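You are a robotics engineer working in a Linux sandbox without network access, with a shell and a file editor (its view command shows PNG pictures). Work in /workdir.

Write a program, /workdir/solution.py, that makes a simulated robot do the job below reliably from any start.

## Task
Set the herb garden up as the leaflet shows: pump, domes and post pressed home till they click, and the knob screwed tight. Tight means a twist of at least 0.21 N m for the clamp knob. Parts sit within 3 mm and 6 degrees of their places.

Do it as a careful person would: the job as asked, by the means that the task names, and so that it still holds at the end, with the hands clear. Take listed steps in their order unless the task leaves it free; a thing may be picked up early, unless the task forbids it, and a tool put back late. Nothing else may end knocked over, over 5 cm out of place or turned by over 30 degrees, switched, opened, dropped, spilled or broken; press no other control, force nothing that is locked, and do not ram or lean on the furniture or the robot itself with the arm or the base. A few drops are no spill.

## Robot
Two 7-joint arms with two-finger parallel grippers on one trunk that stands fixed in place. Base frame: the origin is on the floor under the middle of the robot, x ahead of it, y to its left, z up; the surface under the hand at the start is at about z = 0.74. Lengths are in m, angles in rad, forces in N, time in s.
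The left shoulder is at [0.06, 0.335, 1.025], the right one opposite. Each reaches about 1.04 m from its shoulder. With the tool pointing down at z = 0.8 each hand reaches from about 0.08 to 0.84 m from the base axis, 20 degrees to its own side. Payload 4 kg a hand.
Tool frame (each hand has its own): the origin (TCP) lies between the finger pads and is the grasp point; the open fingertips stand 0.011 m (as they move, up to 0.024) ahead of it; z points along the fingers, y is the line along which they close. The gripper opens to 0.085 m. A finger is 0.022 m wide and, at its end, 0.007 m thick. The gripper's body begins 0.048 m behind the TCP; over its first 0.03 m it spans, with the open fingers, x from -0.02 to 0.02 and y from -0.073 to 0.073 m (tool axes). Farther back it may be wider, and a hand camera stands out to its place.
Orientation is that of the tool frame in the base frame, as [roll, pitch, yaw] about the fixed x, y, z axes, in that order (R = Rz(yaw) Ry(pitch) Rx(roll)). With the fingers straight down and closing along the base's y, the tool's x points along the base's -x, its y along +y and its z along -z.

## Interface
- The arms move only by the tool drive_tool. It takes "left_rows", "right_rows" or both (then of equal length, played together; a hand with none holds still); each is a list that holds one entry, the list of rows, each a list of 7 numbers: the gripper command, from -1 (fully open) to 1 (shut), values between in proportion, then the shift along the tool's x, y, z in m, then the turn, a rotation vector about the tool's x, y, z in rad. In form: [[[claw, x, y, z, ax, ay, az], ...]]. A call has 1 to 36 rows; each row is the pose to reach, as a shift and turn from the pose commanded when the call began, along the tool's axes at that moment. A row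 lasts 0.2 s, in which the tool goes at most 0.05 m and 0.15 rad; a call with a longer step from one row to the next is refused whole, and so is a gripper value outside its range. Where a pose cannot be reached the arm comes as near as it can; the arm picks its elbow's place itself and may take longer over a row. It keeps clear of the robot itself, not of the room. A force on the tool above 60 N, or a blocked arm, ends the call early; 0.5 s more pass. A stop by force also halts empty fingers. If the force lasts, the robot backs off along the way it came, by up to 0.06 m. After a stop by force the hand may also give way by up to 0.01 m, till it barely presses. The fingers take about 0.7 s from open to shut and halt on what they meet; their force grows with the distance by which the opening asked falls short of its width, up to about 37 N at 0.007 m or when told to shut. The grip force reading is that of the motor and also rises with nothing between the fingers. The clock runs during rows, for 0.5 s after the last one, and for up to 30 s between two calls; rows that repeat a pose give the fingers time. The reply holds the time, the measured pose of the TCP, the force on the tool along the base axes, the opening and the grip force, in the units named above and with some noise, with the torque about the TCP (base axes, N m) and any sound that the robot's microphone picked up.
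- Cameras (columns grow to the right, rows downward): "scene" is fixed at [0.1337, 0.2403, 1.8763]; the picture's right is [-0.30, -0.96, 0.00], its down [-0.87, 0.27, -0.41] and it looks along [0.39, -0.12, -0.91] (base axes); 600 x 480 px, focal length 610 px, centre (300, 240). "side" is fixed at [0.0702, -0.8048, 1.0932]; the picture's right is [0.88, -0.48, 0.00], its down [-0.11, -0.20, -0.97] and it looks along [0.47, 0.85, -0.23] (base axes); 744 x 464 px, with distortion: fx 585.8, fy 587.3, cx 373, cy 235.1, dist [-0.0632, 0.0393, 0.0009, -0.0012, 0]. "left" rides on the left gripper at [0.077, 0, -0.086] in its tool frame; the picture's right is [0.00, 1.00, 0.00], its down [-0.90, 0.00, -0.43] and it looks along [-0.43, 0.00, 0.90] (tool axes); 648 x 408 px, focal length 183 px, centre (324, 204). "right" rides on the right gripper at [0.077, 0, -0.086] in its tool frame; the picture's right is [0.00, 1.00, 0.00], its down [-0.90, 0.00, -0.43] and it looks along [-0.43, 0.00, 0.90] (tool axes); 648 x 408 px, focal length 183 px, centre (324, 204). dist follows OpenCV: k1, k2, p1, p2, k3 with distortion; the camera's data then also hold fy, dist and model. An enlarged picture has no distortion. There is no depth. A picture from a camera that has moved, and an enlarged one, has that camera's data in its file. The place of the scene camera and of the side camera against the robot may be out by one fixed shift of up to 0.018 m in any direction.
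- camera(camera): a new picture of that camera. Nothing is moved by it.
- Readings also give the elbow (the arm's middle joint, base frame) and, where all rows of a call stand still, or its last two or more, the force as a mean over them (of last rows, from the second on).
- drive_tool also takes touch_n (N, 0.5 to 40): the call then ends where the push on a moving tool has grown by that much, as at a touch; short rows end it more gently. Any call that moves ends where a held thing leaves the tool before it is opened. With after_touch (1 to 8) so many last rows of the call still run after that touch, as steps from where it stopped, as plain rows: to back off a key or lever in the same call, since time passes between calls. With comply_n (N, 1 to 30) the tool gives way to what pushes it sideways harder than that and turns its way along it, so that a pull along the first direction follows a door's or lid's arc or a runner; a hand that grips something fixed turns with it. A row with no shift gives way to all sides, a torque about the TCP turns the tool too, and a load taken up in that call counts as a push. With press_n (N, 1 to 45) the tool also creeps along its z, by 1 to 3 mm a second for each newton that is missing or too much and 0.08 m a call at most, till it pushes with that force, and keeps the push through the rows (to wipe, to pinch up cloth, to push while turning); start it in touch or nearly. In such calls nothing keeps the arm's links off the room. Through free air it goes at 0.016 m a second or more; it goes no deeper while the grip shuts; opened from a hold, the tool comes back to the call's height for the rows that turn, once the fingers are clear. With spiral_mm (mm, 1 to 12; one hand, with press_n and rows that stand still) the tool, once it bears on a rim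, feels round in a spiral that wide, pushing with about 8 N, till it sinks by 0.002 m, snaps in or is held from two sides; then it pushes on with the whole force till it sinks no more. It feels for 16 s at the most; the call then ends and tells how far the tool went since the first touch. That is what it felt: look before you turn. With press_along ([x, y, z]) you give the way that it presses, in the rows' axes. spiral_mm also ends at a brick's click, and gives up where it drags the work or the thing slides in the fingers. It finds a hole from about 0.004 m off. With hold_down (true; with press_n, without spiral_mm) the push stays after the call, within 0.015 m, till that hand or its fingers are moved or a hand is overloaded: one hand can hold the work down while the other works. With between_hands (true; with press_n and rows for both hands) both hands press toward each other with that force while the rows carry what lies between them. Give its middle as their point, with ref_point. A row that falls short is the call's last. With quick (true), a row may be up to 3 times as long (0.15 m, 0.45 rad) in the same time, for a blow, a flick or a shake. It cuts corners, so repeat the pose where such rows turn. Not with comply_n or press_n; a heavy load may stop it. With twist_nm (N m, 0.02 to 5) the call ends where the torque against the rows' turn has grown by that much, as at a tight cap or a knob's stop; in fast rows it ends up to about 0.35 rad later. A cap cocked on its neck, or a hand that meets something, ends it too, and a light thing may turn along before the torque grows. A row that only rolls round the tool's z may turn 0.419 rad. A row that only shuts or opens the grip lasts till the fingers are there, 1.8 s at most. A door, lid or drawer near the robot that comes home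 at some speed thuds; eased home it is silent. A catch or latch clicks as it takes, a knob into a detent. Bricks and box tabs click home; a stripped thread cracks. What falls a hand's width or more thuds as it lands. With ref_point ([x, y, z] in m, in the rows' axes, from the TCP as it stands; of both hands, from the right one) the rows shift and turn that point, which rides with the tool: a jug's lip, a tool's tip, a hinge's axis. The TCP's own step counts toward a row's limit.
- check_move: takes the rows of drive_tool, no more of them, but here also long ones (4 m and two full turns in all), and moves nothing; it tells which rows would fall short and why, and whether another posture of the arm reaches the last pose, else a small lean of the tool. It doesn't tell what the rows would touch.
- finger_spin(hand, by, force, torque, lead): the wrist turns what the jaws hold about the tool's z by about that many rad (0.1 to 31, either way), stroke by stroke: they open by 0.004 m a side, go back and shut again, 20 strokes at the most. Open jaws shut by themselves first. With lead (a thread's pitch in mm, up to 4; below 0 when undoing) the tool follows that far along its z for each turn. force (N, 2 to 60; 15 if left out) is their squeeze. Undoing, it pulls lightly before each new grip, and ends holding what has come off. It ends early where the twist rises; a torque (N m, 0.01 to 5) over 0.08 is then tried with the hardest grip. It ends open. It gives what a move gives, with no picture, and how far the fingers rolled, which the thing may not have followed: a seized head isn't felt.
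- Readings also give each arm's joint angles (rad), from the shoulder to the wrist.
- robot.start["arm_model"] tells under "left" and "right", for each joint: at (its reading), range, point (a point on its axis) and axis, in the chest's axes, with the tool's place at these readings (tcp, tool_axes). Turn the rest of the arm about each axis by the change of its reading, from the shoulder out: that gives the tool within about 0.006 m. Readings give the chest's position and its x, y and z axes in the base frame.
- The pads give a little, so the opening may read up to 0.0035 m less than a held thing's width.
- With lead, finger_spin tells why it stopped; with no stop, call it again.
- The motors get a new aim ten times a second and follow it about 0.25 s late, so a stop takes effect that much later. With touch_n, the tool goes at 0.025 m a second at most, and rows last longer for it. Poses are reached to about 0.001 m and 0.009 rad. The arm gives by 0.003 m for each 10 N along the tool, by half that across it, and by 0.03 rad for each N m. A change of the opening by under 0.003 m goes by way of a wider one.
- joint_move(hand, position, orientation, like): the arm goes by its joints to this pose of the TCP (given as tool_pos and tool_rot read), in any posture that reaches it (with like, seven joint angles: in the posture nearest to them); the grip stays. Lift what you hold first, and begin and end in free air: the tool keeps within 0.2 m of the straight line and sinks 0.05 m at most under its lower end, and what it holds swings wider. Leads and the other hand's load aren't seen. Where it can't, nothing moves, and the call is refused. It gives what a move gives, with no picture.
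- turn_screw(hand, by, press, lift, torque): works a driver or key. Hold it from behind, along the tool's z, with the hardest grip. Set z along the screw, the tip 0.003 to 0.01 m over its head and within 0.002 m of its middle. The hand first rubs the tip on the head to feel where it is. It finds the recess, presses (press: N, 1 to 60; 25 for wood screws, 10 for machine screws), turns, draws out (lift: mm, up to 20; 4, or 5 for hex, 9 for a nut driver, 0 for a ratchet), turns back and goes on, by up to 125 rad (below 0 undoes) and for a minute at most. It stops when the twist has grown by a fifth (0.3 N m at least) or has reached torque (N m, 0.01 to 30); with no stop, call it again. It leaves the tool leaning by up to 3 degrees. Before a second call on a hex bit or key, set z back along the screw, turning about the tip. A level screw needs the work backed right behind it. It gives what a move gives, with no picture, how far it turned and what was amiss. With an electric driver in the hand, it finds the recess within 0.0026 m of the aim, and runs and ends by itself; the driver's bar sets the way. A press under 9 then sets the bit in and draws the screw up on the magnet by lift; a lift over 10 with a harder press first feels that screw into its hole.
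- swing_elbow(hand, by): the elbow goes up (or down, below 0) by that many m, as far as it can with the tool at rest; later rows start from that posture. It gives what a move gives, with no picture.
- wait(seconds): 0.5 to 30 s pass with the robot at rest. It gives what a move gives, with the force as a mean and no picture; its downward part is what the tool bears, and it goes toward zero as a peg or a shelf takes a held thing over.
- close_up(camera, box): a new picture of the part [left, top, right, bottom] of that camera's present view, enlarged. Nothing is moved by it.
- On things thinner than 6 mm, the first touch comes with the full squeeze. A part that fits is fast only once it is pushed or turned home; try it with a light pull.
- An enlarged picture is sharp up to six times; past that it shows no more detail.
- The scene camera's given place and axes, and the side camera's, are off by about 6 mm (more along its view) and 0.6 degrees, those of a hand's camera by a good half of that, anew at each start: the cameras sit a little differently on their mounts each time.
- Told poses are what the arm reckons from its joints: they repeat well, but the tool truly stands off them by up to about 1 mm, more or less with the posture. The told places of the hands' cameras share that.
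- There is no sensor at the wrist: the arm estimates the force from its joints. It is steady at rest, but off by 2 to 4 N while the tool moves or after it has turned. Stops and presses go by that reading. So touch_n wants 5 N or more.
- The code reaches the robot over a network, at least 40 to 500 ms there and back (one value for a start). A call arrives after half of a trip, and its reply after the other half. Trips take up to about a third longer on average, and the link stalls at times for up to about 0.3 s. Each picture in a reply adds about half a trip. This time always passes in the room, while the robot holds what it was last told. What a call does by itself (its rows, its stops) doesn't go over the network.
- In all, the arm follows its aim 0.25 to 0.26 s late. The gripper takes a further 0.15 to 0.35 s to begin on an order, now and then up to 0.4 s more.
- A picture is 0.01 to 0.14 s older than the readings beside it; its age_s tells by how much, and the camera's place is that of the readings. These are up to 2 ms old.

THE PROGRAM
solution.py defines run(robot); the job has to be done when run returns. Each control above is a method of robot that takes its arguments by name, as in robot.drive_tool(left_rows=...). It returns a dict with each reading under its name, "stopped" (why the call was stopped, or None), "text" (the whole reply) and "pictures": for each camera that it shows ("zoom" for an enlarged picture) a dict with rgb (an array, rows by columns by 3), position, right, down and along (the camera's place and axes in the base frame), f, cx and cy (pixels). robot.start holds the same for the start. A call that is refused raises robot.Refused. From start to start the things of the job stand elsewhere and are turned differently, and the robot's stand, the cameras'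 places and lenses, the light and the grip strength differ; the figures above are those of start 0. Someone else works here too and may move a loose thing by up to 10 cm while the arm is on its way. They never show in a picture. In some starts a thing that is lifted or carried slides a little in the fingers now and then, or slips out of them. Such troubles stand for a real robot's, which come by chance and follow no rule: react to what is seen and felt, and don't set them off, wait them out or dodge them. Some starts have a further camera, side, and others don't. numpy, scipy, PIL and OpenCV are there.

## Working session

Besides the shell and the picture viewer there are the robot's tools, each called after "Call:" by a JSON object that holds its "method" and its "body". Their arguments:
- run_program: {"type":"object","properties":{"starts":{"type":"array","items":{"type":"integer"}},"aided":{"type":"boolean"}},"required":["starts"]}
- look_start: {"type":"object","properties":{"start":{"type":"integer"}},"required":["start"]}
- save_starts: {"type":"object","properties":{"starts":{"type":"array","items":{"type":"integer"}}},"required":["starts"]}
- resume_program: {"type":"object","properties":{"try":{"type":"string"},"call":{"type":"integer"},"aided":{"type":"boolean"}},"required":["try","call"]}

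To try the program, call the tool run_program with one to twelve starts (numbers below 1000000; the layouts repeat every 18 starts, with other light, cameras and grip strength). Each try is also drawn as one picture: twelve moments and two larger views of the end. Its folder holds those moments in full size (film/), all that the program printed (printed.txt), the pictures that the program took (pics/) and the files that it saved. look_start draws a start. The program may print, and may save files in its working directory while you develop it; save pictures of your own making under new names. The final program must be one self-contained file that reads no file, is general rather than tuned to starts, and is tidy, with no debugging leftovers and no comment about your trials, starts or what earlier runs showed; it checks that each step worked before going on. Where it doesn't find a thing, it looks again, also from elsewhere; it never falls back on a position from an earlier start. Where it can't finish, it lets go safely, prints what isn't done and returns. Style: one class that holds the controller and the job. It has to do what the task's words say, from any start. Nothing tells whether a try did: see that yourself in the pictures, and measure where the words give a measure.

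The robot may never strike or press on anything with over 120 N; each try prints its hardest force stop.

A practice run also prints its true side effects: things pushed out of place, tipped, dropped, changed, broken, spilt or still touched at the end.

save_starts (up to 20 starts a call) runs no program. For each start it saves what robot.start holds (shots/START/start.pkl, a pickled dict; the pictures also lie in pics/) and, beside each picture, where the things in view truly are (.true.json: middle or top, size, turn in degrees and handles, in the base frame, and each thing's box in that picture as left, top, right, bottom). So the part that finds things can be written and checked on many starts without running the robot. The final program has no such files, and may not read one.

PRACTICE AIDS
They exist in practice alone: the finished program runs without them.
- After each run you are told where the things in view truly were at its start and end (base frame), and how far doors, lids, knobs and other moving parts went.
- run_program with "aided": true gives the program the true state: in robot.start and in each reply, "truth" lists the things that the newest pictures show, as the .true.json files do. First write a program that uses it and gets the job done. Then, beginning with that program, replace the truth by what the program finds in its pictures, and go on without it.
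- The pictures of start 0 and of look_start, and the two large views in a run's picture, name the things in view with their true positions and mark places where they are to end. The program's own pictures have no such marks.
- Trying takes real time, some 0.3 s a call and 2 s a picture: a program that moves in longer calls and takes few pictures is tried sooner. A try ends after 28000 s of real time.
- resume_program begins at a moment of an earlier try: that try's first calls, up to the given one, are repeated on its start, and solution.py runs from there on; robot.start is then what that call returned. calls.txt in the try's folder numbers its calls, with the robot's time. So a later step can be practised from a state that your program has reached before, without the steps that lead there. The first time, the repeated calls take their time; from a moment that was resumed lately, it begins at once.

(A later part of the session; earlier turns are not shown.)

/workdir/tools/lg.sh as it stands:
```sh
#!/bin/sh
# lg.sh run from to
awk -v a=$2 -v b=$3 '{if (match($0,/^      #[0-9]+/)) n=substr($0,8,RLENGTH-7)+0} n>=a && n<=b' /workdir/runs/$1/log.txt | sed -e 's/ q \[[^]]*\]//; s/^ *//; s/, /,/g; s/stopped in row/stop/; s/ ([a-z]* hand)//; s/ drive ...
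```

```bash
cd /workdir && awk '{if (match($0,/^      #[0-9]+/)) n=substr($0,8,RLENGTH-7)+0} n>=272' runs/034_start62/log.txt | sed 's/^ *//; s/, /,/g' | cut -c1-330
```

```text
#272 t614.4 l drive 21 7 [0.6518,0.2074,0.9797] F [-1.5,-0.8,0.2] w 0.032 q [ 0.2  0.8 -0.1  0.9  0.1  1.4 -0.3] stopped in row 21 (left hand): TOUCH
PUSH hood True click False off (0.6 0.2 -0.8|0.6 -0.0 0.4) #272 t614
#273 t615.6 l drive 1  [0.652,0.2074,0.9797] F [-1.0,-1.0,-0.2] w 0.0419 q [ 0.2  0.8 -0.1  0.9  0.1  1.4 -0.3]
#274 t616.6 l drive 2  [0.6519,0.2074,0.9797] F [-1.2,-1.2,-0.3] w 0.0419 q [ 0.2  0.8 -0.1  0.9  0.1  1.4 -0.3]
#275 t618.0 l drive 4  [0.6515,0.2077,1.0298] F [-0.3,-0.5,-0.7] w 0.0419 q [ 0.2  0.8 -0.1  0.8  0.1  1.6 -0.3]
fit hood pic 276 0.84 (0.9 -0.2 -0.1|0.1 0.0 0.8)  ERR(-0.7 -0.1 -0.5 y0.4 tilt3)
PLAN knob [535.9 257.8 740.0|y-0.0 l0.0] left grip [ 0.  0. 11.] head -15>2 tilt 12>12 to [680.2 208.6 981.0|y16.6 l0.0] cost 1.9 0.5s #276
#277 t621.9 l drive 10  [0.538,0.258,0.8567] F [-0.7,1.1,22.4] w 0.0479 q [ 0.   0.5 -0.2  1.9  0.1  0.4  0.1]
settle knob pic 278 0.76 col 0.97 1.00 (0.9 -0.4 0.0|0.0 0.0 0.0)  ERR(-0.2 0.4 0.0 tilt0)
settle tank pic 278 0.83 col 1.00 0.77 (-0.4 0.0 0.0|0.0 0.0 -0.0)  ERR(-0.7 0.6 -0.0 y-0.4 tilt0)
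#279 t623.1 l drive 2  [0.5396,0.2571,0.8517] F [-1.1,-1.5,45.3] w 0.0479 q [ 0.   0.5 -0.2  2.   0.1  0.4  0. ]
#280 t624.1 l drive 16 12 [0.54,0.2576,0.8544] F [0.1,0.4,2.3] w 0.0479 q [-0.   0.5 -0.2  2.   0.1  0.3  0.1] stopped in row 2 (left hand): TOUCH
#281 t624.9 l drive 1  [0.5403,0.2581,0.8546] F [-3.3,1.4,6.9] w 0.0479 q [-0.   0.5 -0.2  2.   0.1  0.4  0.1]
#282 t625.9 l drive 2  [0.5407,0.2578,0.8547] F [-3.1,1.8,7.2] w 0.0479 q [-0.   0.5 -0.2  2.   0.1  0.4  0.1]
#283 t627.6 l drive 6  [0.5427,0.2566,0.9256] F [0.9,0.9,-1.7] w 0.0479 q [-0.   0.4 -0.2  1.8  0.1  0.6  0.1]
Setback: the fingers did not get hold of the knob
#284 t632.6 l drive 22  [0.2007,0.6003,1.1002] F [-0.1,-0.8,-0.9] w 0.0479 q [-0.7 -0.   0.4  1.7  0.   1.5 -0. ]
TRUTH {'knob': 1} ('hood',[0.645,0.207,0.965],5,0.946) ('knob',[0.537,0.257,0.75],0,0.74)
settle tank pic 289 0.78 col 1.00 1.00 (-0.2 0.2 0.0|0.0 0.0 0.3)  ERR(-0.6 0.9 -0.0 y-0.1 tilt0)
search knob x1 pic 289 0.82[535.8 258.6 740.0|y-0.0 l0.0] ERR(-1.2 1.6 0.0 tilt0) 1.0s
search knob x1 pic 289 0.82[535.8 258.6 740.0|y-0.0 l0.0] ERR(-1.2 1.6 0.0 tilt0) 0.21[585.0 316.5 834.9|y117.9 l90.0] ERR(43.3 68.3 84.9 tilt0) 0.01[573.1 250.9 834.9|y129.9 l90.0] ERR(29.7 1.6 84.9 tilt0) 1.4s
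#290 t639.5 l drive 14  [0.4486,0.3435,1.0492] F [-0.6,-1.2,-0.8] w 0.0851 q [-0.1  0.2 -0.1  1.6  0.   1.3 -1.1]
#292 t643.2 l drive 15  [0.4375,0.2746,1.0502] F [0.3,0.9,-1.3] w 0.0851 q [-0.1 -0.1 -0.2  2.  -0.   0.8  0.1]
#294 t647.0 l drive 15  [0.4265,0.2054,1.0495] F [-0.4,-0.7,-0.7] w 0.0851 q [-0.   0.2 -0.4  1.6  0.1  1.3  1. ]
settle tank pic 295 0.76 col 1.00 0.77 (-0.2 -0.1 0.0|0.0 0.0 -0.2)  ERR(-0.6 1.0 -0.0 y-0.3 tilt0)
search knob x3 pic 295 0.67[536.5 257.9 740.0|y-0.0 l0.0] ERR(-0.5 0.9 0.0 tilt0) 4.2s
PLAN knob [536.5 257.9 740.0|y-0.0 l0.0] left grip [ 0.  0. 11.] head -15>2 tilt 12>12 to [680.3 209.4 981.0|y16.7 l0.0] cost 2.0 0.5s #295
#296 t656.3 l drive 18  [0.5386,0.2582,0.8558] F [-0.6,-0.7,18.9] w 0.0479 q [ 0.   0.5 -0.1  1.9  0.1  0.4  0.1]
settle tank pic 297 0.81 col 1.00 0.77 (0.4 -0.2 0.0|0.0 0.0 -0.5)  ERR(-0.8 0.4 -0.0 y-0.8 tilt0)
settle knob pic 297 0.76 col 0.97 1.00 (-0.1 -0.5 0.0|0.0 0.0 0.0)  ERR(-0.6 0.4 0.0 tilt0)
#298 t657.5 l drive 2  [0.54,0.2571,0.8516] F [0.6,-0.9,42.7] w 0.0479 q [ 0.   0.5 -0.1  2.   0.1  0.4  0.1]
#299 t658.9 l drive 16 12 [0.542,0.2575,0.8521] F [-5.4,1.2,9.0] w 0.0479 q [ 0.   0.5 -0.1  2.   0.1  0.3  0.1] stopped in row 4 (left hand): TOUCH
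#300 t659.7 l drive 1  [0.5427,0.2572,0.8526] F [-3.6,1.7,9.2] w 0.0479 q [ 0.   0.5 -0.1  2.   0.1  0.3  0.1]
#301 t660.7 l drive 2  [0.5434,0.2569,0.8531] F [-3.3,0.1,9.2] w 0.0479 q [ 0.   0.5 -0.1  2.   0.1  0.3  0.1]
#302 t662.5 l drive 6  [0.5458,0.2565,0.9231] F [-0.1,0.6,0.2] w 0.0479 q [ 0.   0.4 -0.2  1.9  0.   0.6  0.1]
Setback: the fingers did not get hold of the knob
#303 t667.7 l drive 23  [0.2012,0.6001,1.1009] F [0.3,-1.1,-0.4] w 0.0479 q [-0.7 -0.   0.4  1.7  0.   1.5 -0. ]
TRUTH {'knob': 1} ('hood',[0.645,0.207,0.966],5,0.946) ('knob',[0.537,0.257,0.75],0,0.74)
settle tank pic 308 0.78 col 1.00 1.00 (-0.3 0.3 0.0|0.0 0.0 0.7)  ERR(-0.5 0.9 -0.0 y-0.1 tilt0)
search knob x1 pic 308 0.81[535.7 258.6 740.0|y-0.0 l0.0] ERR(-1.3 1.6 0.0 tilt0) 1.0s
search knob x1 pic 308 0.81[535.7 258.6 740.0|y-0.0 l0.0] ERR(-1.3 1.6 0.0 tilt0) 0.13[591.0 311.3 834.9|y90.8 l90.0] ERR(53.8 64.3 84.9 tilt0) 0.02[567.0 295.3 867.6|y0.1 l90.0] ERR(40.0 38.3 117.6 tilt0) 1.8s
#309 t674.9 l drive 14  [0.4488,0.3428,1.0496] F [-1.8,0.0,0.5] w 0.0851 q [-0.1  0.2 -0.   1.6  0.   1.3 -1.1]
#311 t678.8 l drive 16  [0.4367,0.2744,1.0504] F [0.5,-0.2,-1.7] w 0.0851 q [-0.  -0.1 -0.2  2.  -0.   0.8  0.1]
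#313 t682.5 l drive 15  [0.4258,0.2047,1.0492] F [-0.2,-1.2,-0.1] w 0.0851 q [ 0.   0.2 -0.4  1.6  0.1  1.3  1. ]
settle tank pic 314 0.77 col 1.00 0.77 (0.0 -0.1 -0.0|0.0 0.0 -0.1)  ERR(-0.7 0.8 -0.0 y-0.2 tilt0)
search knob x3 pic 314 0.66[536.4 257.8 740.0|y-0.0 l0.0] ERR(-0.6 0.8 0.0 tilt0) 4.4s
#315 t692.4 l drive 23  [0.4483,0.3439,1.0499] F [0.0,-2.1,-0.7] w 0.0851 q [ 0.   0.2  0.1  1.6 -0.   1.3 -1.1]
#317 t696.3 l drive 15  [0.4367,0.2743,1.0499] F [-0.8,-0.5,-0.5] w 0.0851 q [ 0.1 -0.1 -0.1  2.  -0.   0.8  0. ]
#319 t700.0 l drive 15  [0.426,0.2051,1.0501] F [-0.4,-0.3,-0.8] w 0.0851 q [ 0.2  0.2 -0.2  1.6  0.   1.3  1.1]
settle tank pic 320 0.76 col 1.00 0.77 (-0.3 0.2 0.0|0.0 0.0 0.0)  ERR(-0.5 1.1 -0.0 y-0.2 tilt0)
search knob x3 pic 320 0.67[536.6 257.9 740.0|y-0.0 l0.0] ERR(-0.4 0.9 0.0 tilt0) 4.2s
PLAN knob [536.6 257.9 740.0|y-0.0 l0.0] left grip [ 0.  0. 11.] head -15>2 tilt 12>12 to [680.4 209.6 981.0|y16.8 l0.0] cost 2.0 0.5s #320
#321 t709.3 l drive 18  [0.5388,0.2571,0.8556] F [0.8,-2.1,18.8] w 0.0479 q [ 0.1  0.5 -0.   1.9 -0.1  0.4  0.2]
settle tank pic 322 0.80 col 1.00 0.77 (-0.2 -0.2 0.0|0.0 0.0 -0.3)  ERR(-0.8 1.2 -0.0 y-0.5 tilt0)
settle knob pic 322 0.77 col 0.97 1.00 (-0.1 -0.3 0.0|0.0 0.0 0.0)  ERR(-0.5 0.6 0.0 tilt0)
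#323 t710.5 l drive 2  [0.5402,0.2574,0.8518] F [1.5,-3.5,40.4] w 0.0479 q [ 0.1  0.5 -0.   2.  -0.1  0.4  0.2]
#324 t711.7 l drive 2  [0.539,0.2586,0.8536] F [-6.9,1.8,8.7] w 0.0479 q [ 0.1  0.5 -0.   2.  -0.1  0.3  0.2] stops so far: 1,the hardest at 66 N stopped in row 2 (left hand): the force on the tool passed its limit at 66 N (the readings are from after the stop)
Setback: the left hand was stopped: stopped in row 2 (left hand): the force on the tool passed its limit at 66 N (the readings are from after the stop); the commanded pose is now the measured one
#325 t715.1 l drive 14  [0.4346,0.375,1.1428] F [0.1,-0.9,-0.8] w 0.0479 q [-0.   0.2  0.1  1.3 -0.   1.7  0.1] stops so far: 1,the hardest at 66 N
#326 t716.1 l joint 0  [0.4198,0.38,1.1402] F [-1.0,-0.1,-0.8] w 0.0479 q [-0.   0.1  0.1  1.4 -0.   1.6  0.2] stops so far: 1,the hardest at 66 N
PLAN knob [536.5 257.6 740.0|y-0.0 l0.0] left grip [ 0.  0. 11.] head -165>-119 tilt -25>-25 to [680.2 209.4 981.0|y46.5 l0.0] cost 2.0 0.5s #326
Setback: the left hand did not get through: no free way
#327 t717.9 l drive 3  [0.4201,0.3802,1.1397] F [-1.2,-0.4,-1.5] w 0.0479 q [-0.   0.1  0.1  1.4 -0.   1.6  0.2] stops so far: 1,the hardest at 66 N
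#328 t718.8 l joint 0  [0.4202,0.3803,1.1396] F [-1.2,-0.5,-1.5] w 0.0479 q [-0.   0.1  0.1  1.4 -0.   1.6  0.2] stops so far: 1,the hardest at 66 N
PLAN knob [536.5 257.6 740.0|y-0.0 l0.0] left grip [ 0.  0. 11.] head -165>-119 tilt -25>-25 to [680.2 209.4 981.0|y46.5 l0.0] cost 2.0 0.5s #328
Setback: the left hand did not get through: no free way
#329 t720.5 l drive 3  [0.4202,0.3803,1.1396] F [-1.4,-0.3,-1.3] w 0.0479 q [-0.   0.1  0.1  1.4 -0.   1.6  0.2] stops so far: 1,the hardest at 66 N
#330 t721.3 l joint 0  [0.4202,0.3803,1.1396] F [-1.4,-0.3,-1.1] w 0.0479 q [-0.   0.1  0.1  1.4 -0.   1.6  0.2] stops so far: 1,the hardest at 66 N
PLAN knob [536.5 257.6 740.0|y-0.0 l0.0] left grip [ 0.  0. 11.] head -165>-119 tilt -25>-25 to [680.2 209.4 981.0|y46.5 l0.0] cost 2.0 0.5s #330
Setback: the left hand did not get through: no free way
#331 t723.1 l drive 3  [0.4202,0.3803,1.1396] F [-1.1,-0.4,-1.0] w 0.0479 q [-0.   0.1  0.1  1.4 -0.   1.6  0.2] stops so far: 1,the hardest at 66 N
#332 t723.9 l joint 0  [0.4202,0.3803,1.1396] F [-1.2,-0.3,-1.2] w 0.0479 q [-0.   0.1  0.1  1.4 -0.   1.6  0.2] stops so far: 1,the hardest at 66 N
PLAN knob [536.5 257.6 740.0|y-0.0 l0.0] left grip [ 0.  0. 11.] head -165>-119 tilt -25>-25 to [680.2 209.4 981.0|y46.5 l0.0] cost 2.0 0.5s #332
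Setback: the left hand did not get through: no free way
#333 t725.7 l drive 3  [0.4202,0.3803,1.1396] F [-1.1,-0.2,-1.0] w 0.0479 q [-0.   0.1  0.1  1.4 -0.   1.6  0.2] stops so far: 1,the hardest at 66 N
#334 t726.5 l joint 0  [0.4202,0.3803,1.1396] F [-1.0,-0.4,-1.1] w 0.0479 q [-0.   0.1  0.1  1.4 -0.   1.6  0.2] stops so far: 1,the hardest at 66 N
PLAN knob [536.5 257.6 740.0|y-0.0 l0.0] left grip [ 0.  0. 11.] head -165>-119 tilt -25>-25 to [680.2 209.4 981.0|y46.5 l0.0] cost 2.0 0.5s #334
Setback: the left hand did not get through: no free way
#335 t728.2 l drive 3  [0.4202,0.3803,1.1396] F [-1.1,-0.5,-1.1] w 0.0479 q [-0.   0.1  0.1  1.4 -0.   1.6  0.2] stops so far: 1,the hardest at 66 N
#336 t729.0 l joint 0  [0.4202,0.3803,1.1396] F [-1.1,-0.4,-1.1] w 0.0479 q [-0.   0.1  0.1  1.4 -0.   1.6  0.2] stops so far: 1,the hardest at 66 N
PLAN knob [536.5 257.6 740.0|y-0.0 l0.0] left grip [ 0.  0. 11.] head -165>-119 tilt -25>-25 to [680.2 209.4 981.0|y46.5 l0.0] cost 2.0 0.5s #336
Setback: the left hand did not get through: no free way
#337 t730.8 l drive 3  [0.4202,0.3803,1.1396] F [-1.0,-0.4,-1.0] w 0.0479 q [-0.   0.1  0.1  1.4 -0.   1.6  0.2] stops so far: 1,the hardest at 66 N
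#338 t731.6 l joint 0  [0.4202,0.3803,1.1396] F [-1.1,-0.4,-1.1] w 0.0479 q [-0.   0.1  0.1  1.4 -0.   1.6  0.2] stops so far: 1,the hardest at 66 N
#339 t734.4 l drive 11  [0.1991,0.6002,1.1004] F [-0.3,-0.7,0.6] w 0.0479 q [-0.5 -0.   0.6  1.7  0.   1.5 -0. ] stops so far: 1,the hardest at 66 N
Not done: knob,tightening the knob,setting the hood square
END left ['knob'] tight False cpu 94
```

```bash
cd /workdir && sh tools/lg.sh 034_start59 0 57 200 | grep -v "^search\|^fit tank"; echo ...;  sh tools/lg.sh 034_start59 212 232 200; echo ...; sh tools/lg.sh 034_start59 364 382 200
```

```text
#1 t1.7 l 5  [0.4357,0.227,1.12] F [-2.3,0.3,0.1] w 0.0
#2 t9.9 l joint 0  [0.4199,0.3798,1.1403] F [1.2,4.5,-0.7] w 0.0
#3 t17.6 r joint 0  [0.4197,-0.3797,1.1401] F [1.5,3.3,-0.1] w 0.0853
#4 t20.6 l 12  [0.1987,0.5997,1.0996] F [-0.5,4.0,-1.3] w 0.0
#5 t23.4 r 11  [0.1994,-0.5994,1.1003] F [2.1,1.3,-0.2] w 0.0
#11 t35.3 l 23  [0.6361,0.2407,1.0491] F [0.0,5.4,-0.9] w 0.0
#13 t41.6 l 17  [0.6167,0.1738,1.0499] F [0.8,3.2,-2.3] w 0.0
#15 t48.2 l 17  [0.5969,0.1062,1.049] F [-0.9,3.4,-1.9] w 0.0
MOUNT (-0.9 -1.6 -7.3|-0.1 -0.1 0.1) err 0.47
#18 t59.3 l 26  [0.1991,0.5996,1.0991] F [1.4,5.6,-2.6] w 0.0
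#19 t65.6 r 28  [0.5713,-0.0522,1.0497] F [3.4,0.8,0.4] w 0.0
#21 t72.0 r 17  [0.5306,0.0047,1.0501] F [3.4,2.0,0.1] w 0.0
#23 t78.9 r 17  [0.4894,0.0619,1.0503] F [2.1,1.3,-0.3] w 0.0
MOUNT (-1.3 -5.6 -1.5|0.1 -0.3 -0.3) err 0.39
#26 t92.1 r 31  [0.1985,-0.5997,1.1001] F [2.7,1.8,-0.3] w 0.0
MOUNT (3.2 -3.1 -7.5|-0.3 -0.2 0.3) err 0.21
settle post pic 31 0.73 col 1.00 0.70 (2.0 0.4 0.0|0.0 0.0 0.3)  ERR(1.4 -0.5 0.1 y-0.6 tilt0)
PLAN pump [622.1 142.6 740.0|y64.6 l0.0] left grip [ 0.  0. 15.] head -25>1 tilt 12>12 to [720.5 179.8 748.0|y90.7 l0.0] cost 0.3 0.2s #31
#32 t117.6 l 31  [0.6186,0.1446,0.8484] F [-1.2,5.7,-1.6] w 0.0508
settle tank pic 33 0.46 col 0.93 0.90 (-5.3 15.8 0.0|0.0 0.0 -0.6)  ERR(0.9 -52.2 -0.0 y0.1 tilt0)
settle pump pic 33 0.74 col 1.00 1.00 (0.2 2.3 0.0|0.0 0.0 0.9)  ERR(-1.9 0.8 0.0 y0.6 tilt0)
settle knob pic 33 0.83 col 0.92 1.00 (-0.2 1.3 0.0|0.0 0.0 0.0)  ERR(-1.1 -0.2 0.0 tilt0)
settle basket pic 33 0.80 col 1.00 1.00 (0.1 0.9 0.0|0.0 0.0 0.0)  ERR(-0.8 -0.7 0.0 tilt0)
#34 t118.8 l 1  [0.6169,0.1461,0.8384] F [0.1,5.8,-3.3] w 0.0508
#35 t122.0 l 13 12 [0.617,0.1458,0.7784] F [-0.7,0.3,0.8] w 0.0504
#36 t123.2 l 3 12 [0.617,0.1456,0.7737] F [0.0,-0.6,-0.3] w 0.0504
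#37 t125.2 l 1  [0.6174,0.1458,0.7741] F [0.1,-0.1,-0.7] w 0.032
#38 t126.2 l 2  [0.6174,0.1458,0.7741] F [0.1,0.0,-0.8] w 0.032
TAKE True w 32.0
#39 t128.1 l 6  [0.617,0.1459,0.8488] F [-0.1,-1.5,-0.7] w 0.032
#40 t130.8 l 9  [0.7226,0.2021,0.8671] F [0.5,0.1,0.1] w 0.032
load pump pic 41 0.82/0.87 (-0.0 -0.9 -1.2|1.2 -0.0 -0.1)  ERR(-0.0 0.2 0.3 y-0.1 tilt0)
settle tank pic 41 0.60 col 1.00 0.37 (-7.7 -0.3 -0.0|0.0 0.0 -0.1)  ERR(0.5 -44.5 -0.0 y-0.1 tilt0)
#42 t132.3 l 1  [0.7315,0.1934,0.8686] F [0.6,-0.1,-1.3] w 0.032
#43 t138.1 l 26 8 [0.7308,0.1929,0.7935] F [-0.7,-1.3,3.7] w 0.032
#44 t141.2 l 12 7 [0.7317,0.1926,0.7818] F [-1.5,0.5,4.6] w 0.032
#45 t143.3 l 6 14 [0.7316,0.1924,0.7814] F [-0.8,1.5,-0.6] w 0.032 stop 6: TOUCH
#46 t145.8 l 8 22 [0.731,0.1926,0.7813] F [-1.5,-0.4,3.9] w 0.032 stop 8: TOUCH
#47 t148.4 l 10 30 [0.7322,0.1923,0.7803] F [-7.9,1.9,21.4] w 0.032
PUSH pump False click False off (-0.7 -1.7 -1.7|-0.9 -0.1 0.1) #47 t148
#48 t150.2 l 6  [0.7304,0.1937,0.8519] F [-0.2,2.4,-1.5] w 0.032
#49 t151.8 l 3  [0.7208,0.2107,0.8691] F [-0.7,0.0,-1.0] w 0.032
load pump pic 50 0.82/0.85 (-0.0 1.0 0.4|0.8 0.0 -0.1)  ERR(-0.3 -0.4 -0.3 y-0.0 tilt1)
settle tank pic 50 0.56 col 1.00 0.37 (-2.9 0.2 0.0|0.0 0.0 0.0)  ERR(0.7 -41.6 -0.0 y-0.1 tilt0)
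#51 t153.4 l 2  [0.7318,0.1962,0.868] F [-0.1,0.3,-2.0] w 0.032
#52 t159.2 l 26 8 [0.7321,0.196,0.7922] F [0.3,0.2,0.9] w 0.032
#53 t162.6 l 12 7 [0.732,0.1957,0.7806] F [0.5,0.0,0.1] w 0.032 stop 12: TOUCH
#54 t164.6 l 6 14 [0.7325,0.1955,0.7806] F [-0.4,0.4,0.3] w 0.032 stop 6: TOUCH
#55 t166.8 l 8 22 [0.7332,0.1951,0.7802] F [-8.5,1.6,19.8] w 0.032
PUSH pump False click False off (-1.0 -1.8 -1.3|-0.6 0.2 0.0) #55 t167
#56 t168.7 l 6  [0.7313,0.1962,0.8541] F [-1.0,-1.0,-1.2] w 0.032
#57 t170.1 l 3  [0.7213,0.213,0.8677] F [-0.4,0.9,-2.4] w 0.032
load pump pic 58 0.84/0.84 (0.0 0.1 0.5|0.8 -0.1 -0.1)  ERR(-0.3 0.1 -0.2 y-0.2 tilt1)
settle tank pic 58 0.56 col 1.00 0.37 (-3.0 -0.0 0.0|0.0 0.0 0.0)  ERR(0.7 -38.6 -0.0 y-0.0 tilt0)
...
#213 t564.5 r 28  [0.1991,-0.6001,1.1008] F [2.8,2.7,0.8] w 0.0848
#214 t571.5 l 32  [0.3759,-0.021,0.8474] F [0.8,0.7,-1.6] w 0.05
settle plug pic 215 0.87 col 1.00 1.00 (2.5 -0.5 0.0|0.0 0.0 0.0)  ERR(1.0 -0.8 -0.2 tilt0)
settle plug pic 215 0.87 col 0.97 1.00 (0.3 0.4 0.0|0.0 0.0 0.0)  ERR(0.4 -0.3 -0.2 tilt0)
settle basket pic 215 0.80 col 1.00 1.00 (0.3 0.5 0.0|0.0 0.0 0.0)  ERR(-0.1 0.0 0.0 tilt0)
settle pump pic 215 0.81 col 1.00 1.00 (0.8 0.3 0.0|0.0 0.0 0.7)  ERR(-0.4 0.6 -0.0 y1.0 tilt0)
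#216 t572.7 l 1  [0.3763,-0.0204,0.8377] F [0.4,0.5,-1.5] w 0.05
#217 t575.7 l 12 12 [0.3764,-0.0197,0.7777] F [1.3,0.8,-1.3] w 0.05
#218 t576.9 l 3 12 [0.3767,-0.0205,0.7726] F [-0.3,-1.4,-0.5] w 0.05
#219 t578.8 l 1  [0.3768,-0.0205,0.773] F [0.0,-1.6,-0.5] w 0.032
#220 t579.9 l 2  [0.3767,-0.0205,0.773] F [0.3,-1.4,-0.4] w 0.032
TAKE True w 32.0
#221 t581.7 l 6  [0.3766,-0.0205,0.8479] F [0.2,0.3,0.9] w 0.032
#222 t586.9 l 21  [0.7236,0.2291,0.8671] F [0.5,-1.0,1.4] w 0.032
load pump pic 223 0.84/0.87 (-0.1 -0.2 -0.8|0.7 0.1 -0.0)  ERR(-0.0 0.1 0.3 y0.1 tilt1)
settle tank pic 223 0.67 col 1.00 0.37 (-7.7 -0.6 -0.0|0.0 0.0 -0.1)  ERR(-0.1 -17.3 -0.0 y0.1 tilt0)
fit tank pic 223 0.67 (0.0 0.0 0.0|0.0 0.0 0.0)  ERR(-0.1 -17.3 -0.0 y0.1 tilt0)
#224 t588.5 l 1  [0.7328,0.2196,0.8682] F [0.8,-1.2,1.8] w 0.032
#225 t594.3 l 26 8 [0.7317,0.2197,0.7917] F [-0.6,1.2,-0.5] w 0.032
#226 t596.4 l 12 7 [0.7325,0.2197,0.7887] F [0.3,-0.7,1.3] w 0.032 stop 8: TOUCH
#227 t613.7 l 2 SPIRAL [0.7344,0.2182,0.7885] F [-1.1,-2.9,8.3] w 0.032 the left tool went since the first touch: [0.0018,-0.0016,-0.0002]
#228 t614.9 l 3  [0.7327,0.2211,0.7885] F [2.7,-1.3,3.7] w 0.032
#229 t617.1 l 9 10 [0.7328,0.2213,0.7884] F [-0.2,-0.1,0.5] w 0.032 stop 7: TOUCH
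#230 t618.3 l 3  [0.7322,0.2213,0.7903] F [0.3,0.5,0.2] w 0.032
#231 t620.7 l 11 10 [0.7326,0.2209,0.7885] F [-0.8,-0.7,0.7] w 0.032 stop 9: TOUCH
#232 t621.9 l 3  [0.731,0.2192,0.7912] F [-1.6,-1.2,-1.1] w 0.032
...
#365 t916.2 r 28  [0.2,-0.6001,1.099] F [3.9,2.1,-0.7] w 0.0848
#366 t923.4 l 32  [0.3813,-0.0172,0.8493] F [-0.5,0.7,0.5] w 0.05
settle basket pic 367 0.79 col 1.00 1.00 (-0.9 0.8 0.0|0.0 0.0 0.0)  ERR(-0.1 -0.6 0.0 tilt0)
settle basket pic 367 0.80 col 1.00 1.00 (-0.5 1.2 0.0|0.0 0.0 0.0)  ERR(-0.7 0.5 0.0 tilt0)
settle pump pic 367 0.75 col 1.00 1.00 (0.1 1.9 0.0|0.0 0.0 -0.6)  ERR(-0.2 1.8 -0.0 y-1.2 tilt0)
#368 t924.6 l 1  [0.3812,-0.0154,0.8386] F [0.0,-0.4,1.1] w 0.05
#369 t927.8 l 13 12 [0.3803,-0.0152,0.7778] F [-0.7,-0.1,-1.5] w 0.05
#370 t929.0 l 3 12 [0.3814,-0.0152,0.7732] F [0.5,0.2,1.0] w 0.05
#371 t930.8 l 1  [0.3815,-0.0154,0.7734] F [0.1,0.6,0.6] w 0.032
#372 t931.8 l 2  [0.3814,-0.0154,0.7734] F [0.0,0.6,0.4] w 0.032
TAKE True w 32.0
#373 t933.6 l 6  [0.382,-0.015,0.8487] F [0.4,-1.5,-0.2] w 0.032
#374 t939.0 l 22  [0.7232,0.2548,0.8676] F [-0.3,2.5,-1.1] w 0.032
load pump pic 375 0.85/0.86 (-0.1 -0.9 -0.3|0.9 0.1 -0.0)  ERR(0.4 -0.4 0.8 y-0.3 tilt0)
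settle tank pic 375 0.80 col 1.00 0.37 (-0.0 -0.7 0.0|0.0 0.0 0.1)  ERR(-0.3 0.4 -0.0 y0.0 tilt0)
fit tank pic 375 0.79 (-0.0 0.0 0.0|0.0 0.0 -0.0)  ERR(-0.3 0.4 -0.0 y0.0 tilt0)
#376 t940.8 l 2  [0.7311,0.2378,0.8684] F [-0.3,1.0,-1.6] w 0.032
#377 t946.6 l 26 8 [0.731,0.2387,0.7927] F [2.0,-0.4,0.5] w 0.032
#378 t949.5 l 12 7 [0.7314,0.238,0.7828] F [-2.0,1.5,0.5] w 0.032 stop 11: TOUCH
#379 t951.4 l 6 14 [0.7312,0.2381,0.7813] F [-0.4,-0.3,0.9] w 0.032 heard: snap stop 6: TOUCH
PUSH pump True click True off (0.2 0.1 0.1|0.2 0.0 0.2) #379 t951
#380 t952.5 l 1  [0.7312,0.2382,0.7813] F [0.8,0.0,-0.6] w 0.042 heard: pop
#381 t953.6 l 2  [0.7312,0.2382,0.7814] F [0.9,-0.2,-0.4] w 0.042
#382 t955.4 l 6  [0.7313,0.2382,0.8689] F [-1.0,-0.3,-0.7] w 0.042
PLAN deck [448.7 422.7 740.0|y146.4 l0.0] left grip [38.  0.  7.] head 56>0 tilt 0>0 to [736.5 200.4 808.0|y90.0 l0.0] cost 0.5 0.1s #382
```

View /workdir/runs/034_start62/film.png

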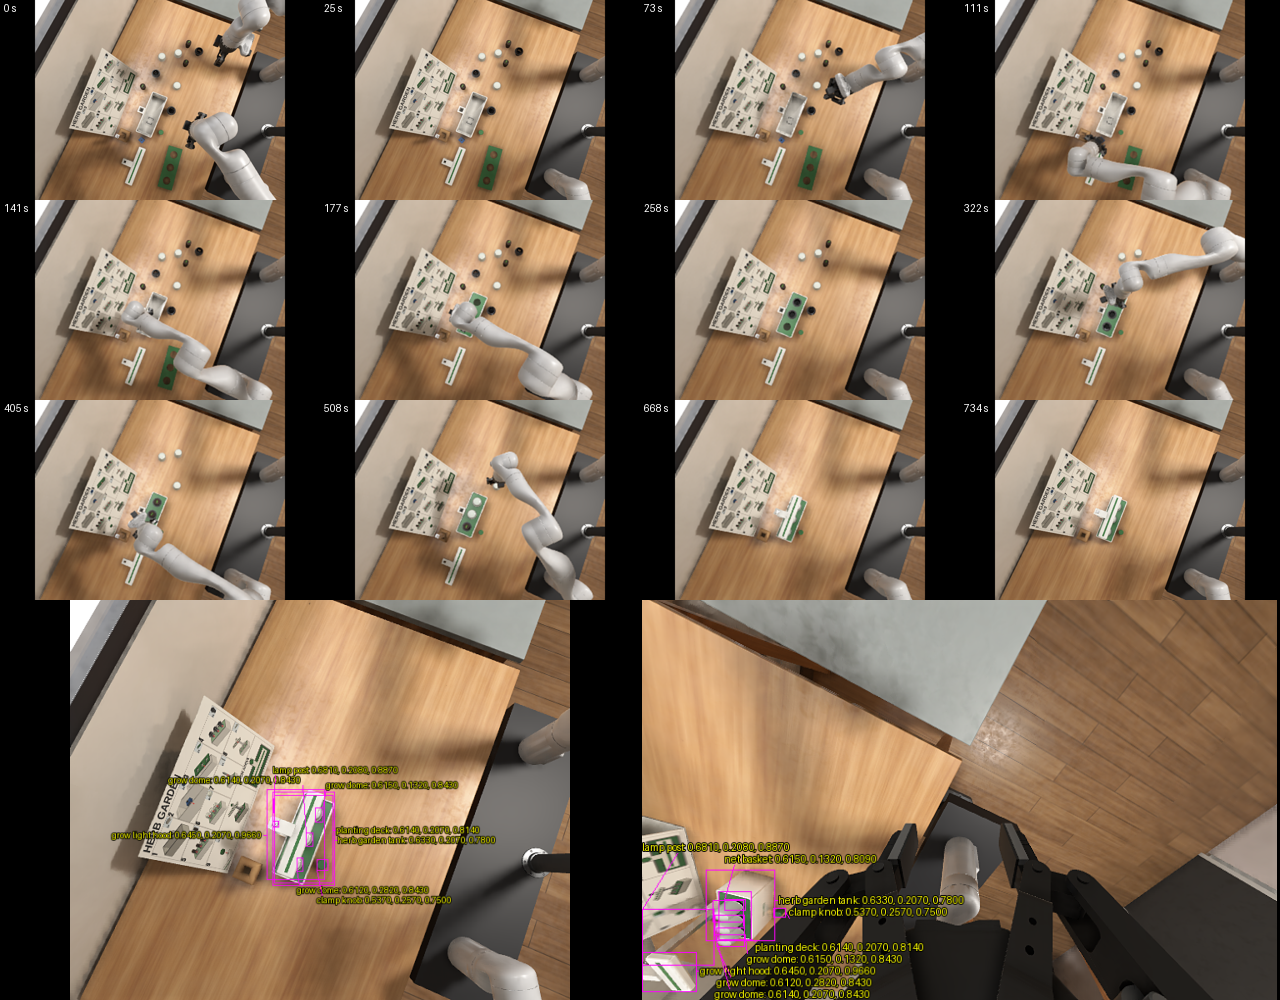

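```bash
cd /workdir && cat src/40_search.py
```

```text
# ---------------------------------------------------------------- finding parts

def colour_match(tones, colour):
    """From 0 to 1: how well tones go with a colour, under any likely light; glare goes half with green and blue."""
    def ramp(values, none, full):
        return np.clip((values - none) / (full - none), 0, 1)

    brightness, reddish, yellowish = np.moveaxis(tones, -1, 0)
    grey = ramp(np.abs(reddish) + np.abs(yellowish), 0.75, 0.5)
    glare = 0.5 * grey * ramp(brightness, -0.3, -0.1)
    if colour == "green":
        return glare + (1 - glare) * ramp(reddish, 0.0, -0.2) * ramp(yellowish, 0.0, 0.1)
    if colour == "blue":
        return glare + (1 - glare) * ramp(yellowish, 0.0, -0.15) * ramp(reddish + yellowish, 0.0, -0.15)
    if colour == "dark":
        return (ramp(brightness, -0.25, -0.45) * ramp(reddish + yellowish, 1.25, 0.95)
                * ramp(np.minimum(reddish, yellowish), -0.35, -0.2))
    if colour == "pale":
        return grey * ramp(brightness, -0.9, -0.6)
    return np.ones_like(brightness)


def colour_share(views, kind, frame):
    """How much of a part at that pose has its colour, and how much of it is in sight at all."""
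    points, matches = carry(frame, kind.body.inside), []
    for view in views:
        pixels = project(view, points)
        seen = in_picture(view, pixels) & in_sight(points, view.covers, view.eye)
        matches += list(colour_match(sample(view.tones, pixels[None])[0, seen], kind.colour))
    return sum(matches) / max(len(matches), 1), len(matches) / len(points) / len(views)


def free_depths(view):
    """For each pixel, how far the view reaches before one of its covers ends it."""
    height, width = view.rgb.shape[:2]
    pixels = np.stack(np.meshgrid(np.arange(1.5, width, 4), np.arange(1.5, height, 4)), axis=-1)
    rays = np.dstack([(pixels - view.centre) / view.f, np.ones(pixels.shape[:2])])
    depths = 2 * first_hits(view.covers, view.eye, carry(view.frame, 2 * rays.reshape(-1, 3)))
    depths = cv2.erode(np.float32(depths.reshape(pixels.shape[:2])), np.ones((3, 3)), borderValue=-1)
    return cv2.resize(depths + 0.015, (width, height), interpolation=cv2.INTER_NEAREST)


def edge_pixels(view, body, frame):
    return np.rint(project(view, carry(frame, visible_edges(view, body, frame)[0]))).astype(int)


def explained_edges(view):
    """1 along the edges of the view's covers, which speak for no other part, else 0."""
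    explained = np.zeros(view.rgb.shape[:2], np.float32)
    for body, frame in view.covers:
        for pixel in edge_pixels(view, body, frame):
            cv2.circle(explained, pixel.tolist(), 3, 1, -1)
    return explained


def edge_fields(view, reach):
    """For eight directions: how clear an unexplained edge across it lies within reach of each pixel."""
    right, down = (cv2.Sobel(view.tones, cv2.CV_32F, k, 1 - k, scale=0.4) for k in (1, 0))
    xx, yy, xy = (np.sum(a * b, axis=-1) for a, b in ((right, right), (down, down), (right, down)))
    marks = (xx + yy) / (xx + yy + 4 * FAINT_EDGE ** 2 + 6 * np.median(xx + yy))
    marks *= 1 - cv2.dilate(view.explained, np.ones((3, 3)))
    angles = np.arctan2(2 * xy, xx - yy)
    disc = cv2.getStructuringElement(cv2.MORPH_ELLIPSE, (2 * int(0.7 * reach) + 1,) * 2)
    fields = [cv2.dilate(marks * np.maximum(np.cos(angles - k * np.pi / 4), 0) ** 2, disc) for k in range(8)]
    fields = np.array([cv2.GaussianBlur(field, (0, 0), 0.4 * reach) for field in fields])
    return fields - 0.5 * fields.mean(axis=0)


def chart_of(view, kind, spots, step):
    """A view made ready for trying a kind of part at many spots: its covers give way to a map of depths."""
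    distance = norm(spots.mean(axis=0) + TABLE * UP - view.eye)
    return changed(view, covers=[], depths=free_depths(view), cell=0.2 * distance,
                   tint=colour_match(view.tones, kind.colour),
                   fields=edge_fields(view, max(0.6 * step * view.f / distance, 1.5)))


def chart_points(chart, spots, points):
    """For each spot and each point shifted by it: its pixel's flat index, whether it shows, and its ray's slopes."""
    height, width = chart.depths.shape
    first, second = (np.float32(part @ chart.frame[:3, :3]).T for part in (spots - chart.eye, points))
    x, y, z = first[:, :, None] + second[:, None, :]
    z = np.maximum(z, np.float32(MM))
    slopes = x / z, y / z
    columns, rows = (np.clip(slope * np.float32(chart.f) + np.float32(centre + 0.5), 0, size - 1).astype(np.int32)
                     for slope, centre, size in zip(slopes, chart.centre, (width, height)))
    pixels = rows * width + columns
    return pixels, z < chart.depths.take(pixels), slopes


def coloured_spots(charts, points, spots, needed):
    """The spots by which the points can be shifted so that enough of them show, with the right colour."""
    matched = seen = np.zeros(len(spots))
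    for chart in charts:
        pixels, shown, _ = chart_points(chart, spots, points)
        matched, seen = matched + (chart.tint.take(pixels) * shown).mean(axis=1), seen + shown.mean(axis=1)
    return spots[(seen >= needed * len(charts)) & (matched > (needed + 0.2) * seen)]


def outline_scores(charts, body, frame, spots):
    """How well the body's outline meets edges when it is shifted to each of the spots."""
    met, seen = np.zeros((2, len(spots)))
    for chart in charts:
        cells = np.floor(spots[:, :2] / chart.cell) @ (1, 1000)
        for members in (cells == k for k in np.unique(cells)):
            points, tangents = visible_edges(chart, body, shifted(frame, spots[members].mean(axis=0)), most=120)
            if len(points) >= 10:
                pixels, shown, slopes = chart_points(chart, spots[members], carry(frame, points))
                x, y, z = np.float32(tangents @ frame[:3, :3].T @ chart.frame[:3, :3]).T
                angles = np.arctan2(x - z * slopes[0], z * slopes[1] - y)
                directions = np.rint(angles * np.float32(8 / np.pi)).astype(np.int32) & 7
                met[members] += np.mean(chart.fields.take(directions * chart.depths.size + pixels) * shown, axis=1)
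                seen[members] += shown.mean(axis=1)
    return met / np.maximum(seen, 0.7 * len(charts))


def grid_step(kind):
    return max(5 * MM, kind.body.radius / 14)


def turned_copies(kind, rest):
    """The resting pose at enough headings to meet any of them within a step of the grid."""
    if kind.name == "leaflet":      # it faces the robot
        return [upright((0, 0, 0), yaw) @ rest for yaw in np.radians(np.arange(-120, -59, 5))]
    symmetry = kind.symmetry if abs(rest[2, 2]) > 0.99 else 1
    radius = norm(carry(rest, kind.body.corners)[:, :2], axis=1).max()
    count = 1 if symmetry == ROUND else int(2 * np.pi / symmetry * radius / (1.5 * grid_step(kind))) + 1
    return [upright((0, 0, 0), 2 * np.pi * k / (count * symmetry)) @ rest for k in range(count)]


def area_round(middle, reach):
    return np.clip(np.add.outer(middle[:2], (-reach, reach)), WORK_AREA[:, :1], WORK_AREA[:, 1:])


def spaced_best(places, scores, count, gap):
    """The indices of the highest scores, leaving out places beside a better one."""
    scores, best = np.array(scores), []
    while len(best) < count and scores.max(initial=0) > 0.05:
        best.append(scores.argmax())
        scores[norm(places - places[best[-1]], axis=1) < gap] = 0
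    return best


def clashes(body, frame, others):
    """Whether the body would reach well into one of the others."""
    inside = carry(frame, body.inside)
    return any(np.mean(distance_to(*other, inside) < -2 * MM) > 0.15 for other in others)


def candidates(views, kind, area, count, fallen):
    """Rough poses, well apart and the likeliest first, of such a part within the area.

    It stands on the table; if it may have fallen, it rests in any way on whatever is beneath it.
    """
    step = grid_step(kind)
    spots, bearers = grid(area, step), [(body, frame) for body, frame in views[0].covers if body is not LEAFLET]
    spots[:, 2] = 0.13 * (1 - first_hits(bearers, spots + (TABLE + 0.13) * UP, spots + TABLE * UP))
    bridged = np.c_[spots[:, :2], [spots[near, 2].max() for near in
                                   KDTree(spots[:, :2]).query_ball_point(spots[:, :2], 0.4 * kind.body.radius)]]
    spots = np.unique(np.vstack([spots * (1, 1, 0), spots, bridged]), axis=0) if fallen else spots[spots[:, 2] < MM]
    middles = spots + carry(kind.rests[0], kind.body.middle)
    spots = spots[np.all([in_picture(view, project(view, middles)) for view in views], axis=0)]
    if not len(spots):
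        return []
    charts, frames, scores = [chart_of(view, kind, spots, step) for view in views], [], []
    for rest in [rest for rest in kind.rests if fallen or stands(rest)] + (kind.leans if len(views) > 1 else []):
        for frame in turned_copies(kind, rest):
            inside = carry(frame, kind.body.inside)
            left = coloured_spots(charts, inside, coloured_spots(charts, inside[:4], spots, 0.2), 0.35)
            outlines = outline_scores(charts, kind.body, frame, left)
            for i in spaced_best(left, outlines, count, 2 * step):
                frames.append(shifted(frame, left[i]))
                scores.append(outlines[i])
    places = np.array([[*carry(frame, kind.body.middle), *3 * step * frame[:3, 2]] for frame in frames])
    frames = [frames[i] for i in spaced_best(places, scores, 4 * count, 3 * step)]
    return [frame for frame in frames if not clashes(kind.body, frame, views[0].covers)][:count]


def settle(views, kind, frame, reach, expected=False, loose=False):
    """Fits a part by sliding and turning it a little where it rests, or in any way if it is loose.

    Gives its pose and a score up to 1. A part that is expected there may be half hidden, or pale with glare.
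    """
    turn = min(reach / kind.body.radius, 0.35)
    spin = 0 if kind.symmetry == ROUND and (loose or abs(frame[2, 2]) > 0.99) else turn
    pivot, spread = upright(carry(frame, kind.body.middle)), (reach, reach, 0, 0, 0, spin)
    if loose:
        spin = min(spin * kind.body.radius / norm(kind.body.half[:2]), 0.6)
        pivot, spread = frame @ pose(kind.body.middle), (reach, reach, reach, turn, turn, spin)
    tolerance = max(0.5 * MM, *(1.2 * norm(frame[:3, 3] - view.eye) / view.f for view in views))
    frame, score = fit(views, kind.body, frame, spread, pivot, tolerance)
    share, seen = colour_share(views, kind, frame)
    if expected:
        return frame, score * np.clip(share / 0.7, 0.6 * (score > SURE), 1)
    return frame, score * min(share / 0.7, 1) * min(seen / 0.5, 1)


def search(views, kind, area, count=1, fallen=False, seats=()):
    """The likeliest poses of such parts, on one of the seats or else clear of the covers, with their scores."""
    def rated(frame, score):
        marks = [view.explained[y, x] for view in views for x, y in edge_pixels(view, kind.body, frame)]
        return frame, score - max(sum(marks) / max(len(marks), 1) - 0.08, 0)

    views = [changed(view, explained=explained_edges(view)) for view in views]
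    hits, reach = [], 1.5 * grid_step(kind)
    for frame in candidates(views, kind, area, 2 * count + (10 if fallen else 4), fallen):
        hits.append(rated(*settle(views, kind, frame, reach)))
        if fallen and len(views) > 1:
            frame, score = settle(views, kind, frame, reach + 4 * MM, loose=True)
            sunk = max(TABLE - 3 * MM - lowest(kind.body, frame), 0)
            hits.append(rated(frame, score - 0.06 - 20 * sunk))     # a freer fit has to be clearly the better one
    found, taken = [], list(views[0].covers)
    for frame, score in best_first(hits):
        if not clashes(kind.body, frame, taken):
            found.append((frame, score))
            taken.append((kind.body, frame))
    for seat in seats:      # there its edges run close to those of the seat
        frame, score = settle(views, kind, seat, reach, expected=True, loose=True)
        found.append(rated(frame, score + 0.13))
    return best_first(found)[:count]


def best_first(hits):
    return sorted(hits, key=lambda hit: -hit[1])
```

```bash
cd /workdir && sed -n '1,/^def ring/p' src/10_geometry.py; sed -n '/^def joined/,$p' src/10_geometry.py; grep -c "heard: pop" runs/02[6-9]*/log.txt runs/034*/log.txt | grep -v ":0"
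```

```text
# ---------------------------------------------------------------- geometry

def changed(record, **fields):
    return Record(**{**vars(record), **fields})


def pose(position=(0, 0, 0), turn=(0, 0, 0)):
    """A 4 x 4 pose from a position and a rotation vector."""
    result = np.eye(4)
    result[:3, :3] = Rotation.from_rotvec(turn).as_matrix()
    result[:3, 3] = position
    return result


def upright(position, yaw=0.0):
    return pose(position, (0, 0, yaw))


def shifted(frame, shift):
    """The frame moved along the base axes."""
    return pose(shift) @ frame


def raised(frame, height):
    return shifted(frame, (0, 0, height))


def carry(frame, points):
    return np.asarray(points) @ frame[:3, :3].T + frame[:3, 3]


def turn_of(frame):
    return Rotation.from_matrix(frame[:3, :3]).as_rotvec()


def yaw_of(frame):
    """The heading of a frame whose y axis is about level."""
    return np.arctan2(-frame[0, 1], frame[1, 1])


def stands(frame):
    return frame[2, 2] > 0.99


def wrap(angle):
    return (angle + np.pi) % (2 * np.pi) - np.pi


def tool_pose(position, heading, tilt=0.0, bank=0.0):
    """Fingers down, camera toward the heading; tilt swings the fingers that way, bank sideways."""
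    return upright(position, heading) @ pose(turn=(np.pi + bank, 0, 0)) @ pose(turn=(0, tilt, 0))


def heading_of(tool):
    return np.arctan2(tool[0, 1], -tool[1, 1])


def over(tool, height):
    """The tool moved upward, but square to the line along which its fingers close."""
    way = UP - tool[:3, Y] * tool[2, Y]
    return shifted(tool, height * way / way[2])


def turned(frame, count):
    """A pose and its copies, turned evenly about its own z axis."""
    return np.array([frame @ upright((0, 0, 0), 2 * np.pi * k / count) for k in range(count)])


def turned_like(frame, count, model):
    """Of those copies, the one that is turned most like the model."""
    return max(turned(frame, count), key=lambda copy: np.sum(copy[:3, :3] * model[:3, :3]))


def part_way(move, share):
    return pose(move[:3, 3] * share, turn_of(move) * share)


def between(first, second, step, turn_step=0.1):
    """Poses along the straight way from one pose to another, the first left out."""
    move = inv(first) @ second
    count = int(max(norm(move[:3, 3]) / step, norm(turn_of(move)) / turn_step)) + 1
    return [first @ part_way(move, k / count) for k in range(1, count + 1)]


def ring(radius, z, x=0.0, y=0.0, count=24):
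def joined(members):
    """One body made of several, each given with its pose."""
    return shape([carry(frame, solid) for body, frame in members for solid in body.solids],
                 [carry(frame, loop) for body, frame in members for loop in body.loops], spacing=3)


def first_hits(bodies, starts, ends):
    """The share of the way from each start to its end at which a body is met; 1 where none is."""
    starts, ends = np.broadcast_arrays(starts, ends)
    shares = np.ones(len(starts))
    for body, frame in bodies:
        points, rays = carry(inv(frame), starts), (ends - starts) @ frame[:3, :3]
        near = np.flatnonzero(norm(np.cross(body.middle - points, rays), axis=1) < body.radius * norm(rays, axis=1))
        for faces in body.faces if len(near) else ():
            height = points[near] @ faces[:, :3].T + faces[:, 3] + 0.15 * MM
            rate = rays[near] @ faces[:, :3].T + 1e-12
            crossing = -height / rate
            enter = np.where(rate < 0, crossing, 0).max(axis=1)
            leave = np.where(rate > 0, crossing, 1).min(axis=1)
            shares[near] = np.minimum(shares[near], np.where(enter < leave, enter, 1))
    return shares


def in_sight(points, bodies, eye):
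    """Which of the points can be seen from the eye, past the bodies."""
    return first_hits(bodies, points, eye) == 1


def grid(area, step, z=0.0):
    return np.array(list(product(*(np.arange(low, high, step) for low, high in area), [z]))).reshape(-1, 3)


def distance_to(body, frame, points):
    """A lower bound on each point's distance from the body; below zero inside it."""
    points = carry(inv(frame), points)
    return np.min([(points @ faces[:, :3].T + faces[:, 3]).max(axis=1) for faces in body.faces], axis=0)
runs/026_start28/log.txt:1
runs/027_start31/log.txt:1
runs/034_start59/log.txt:1
```

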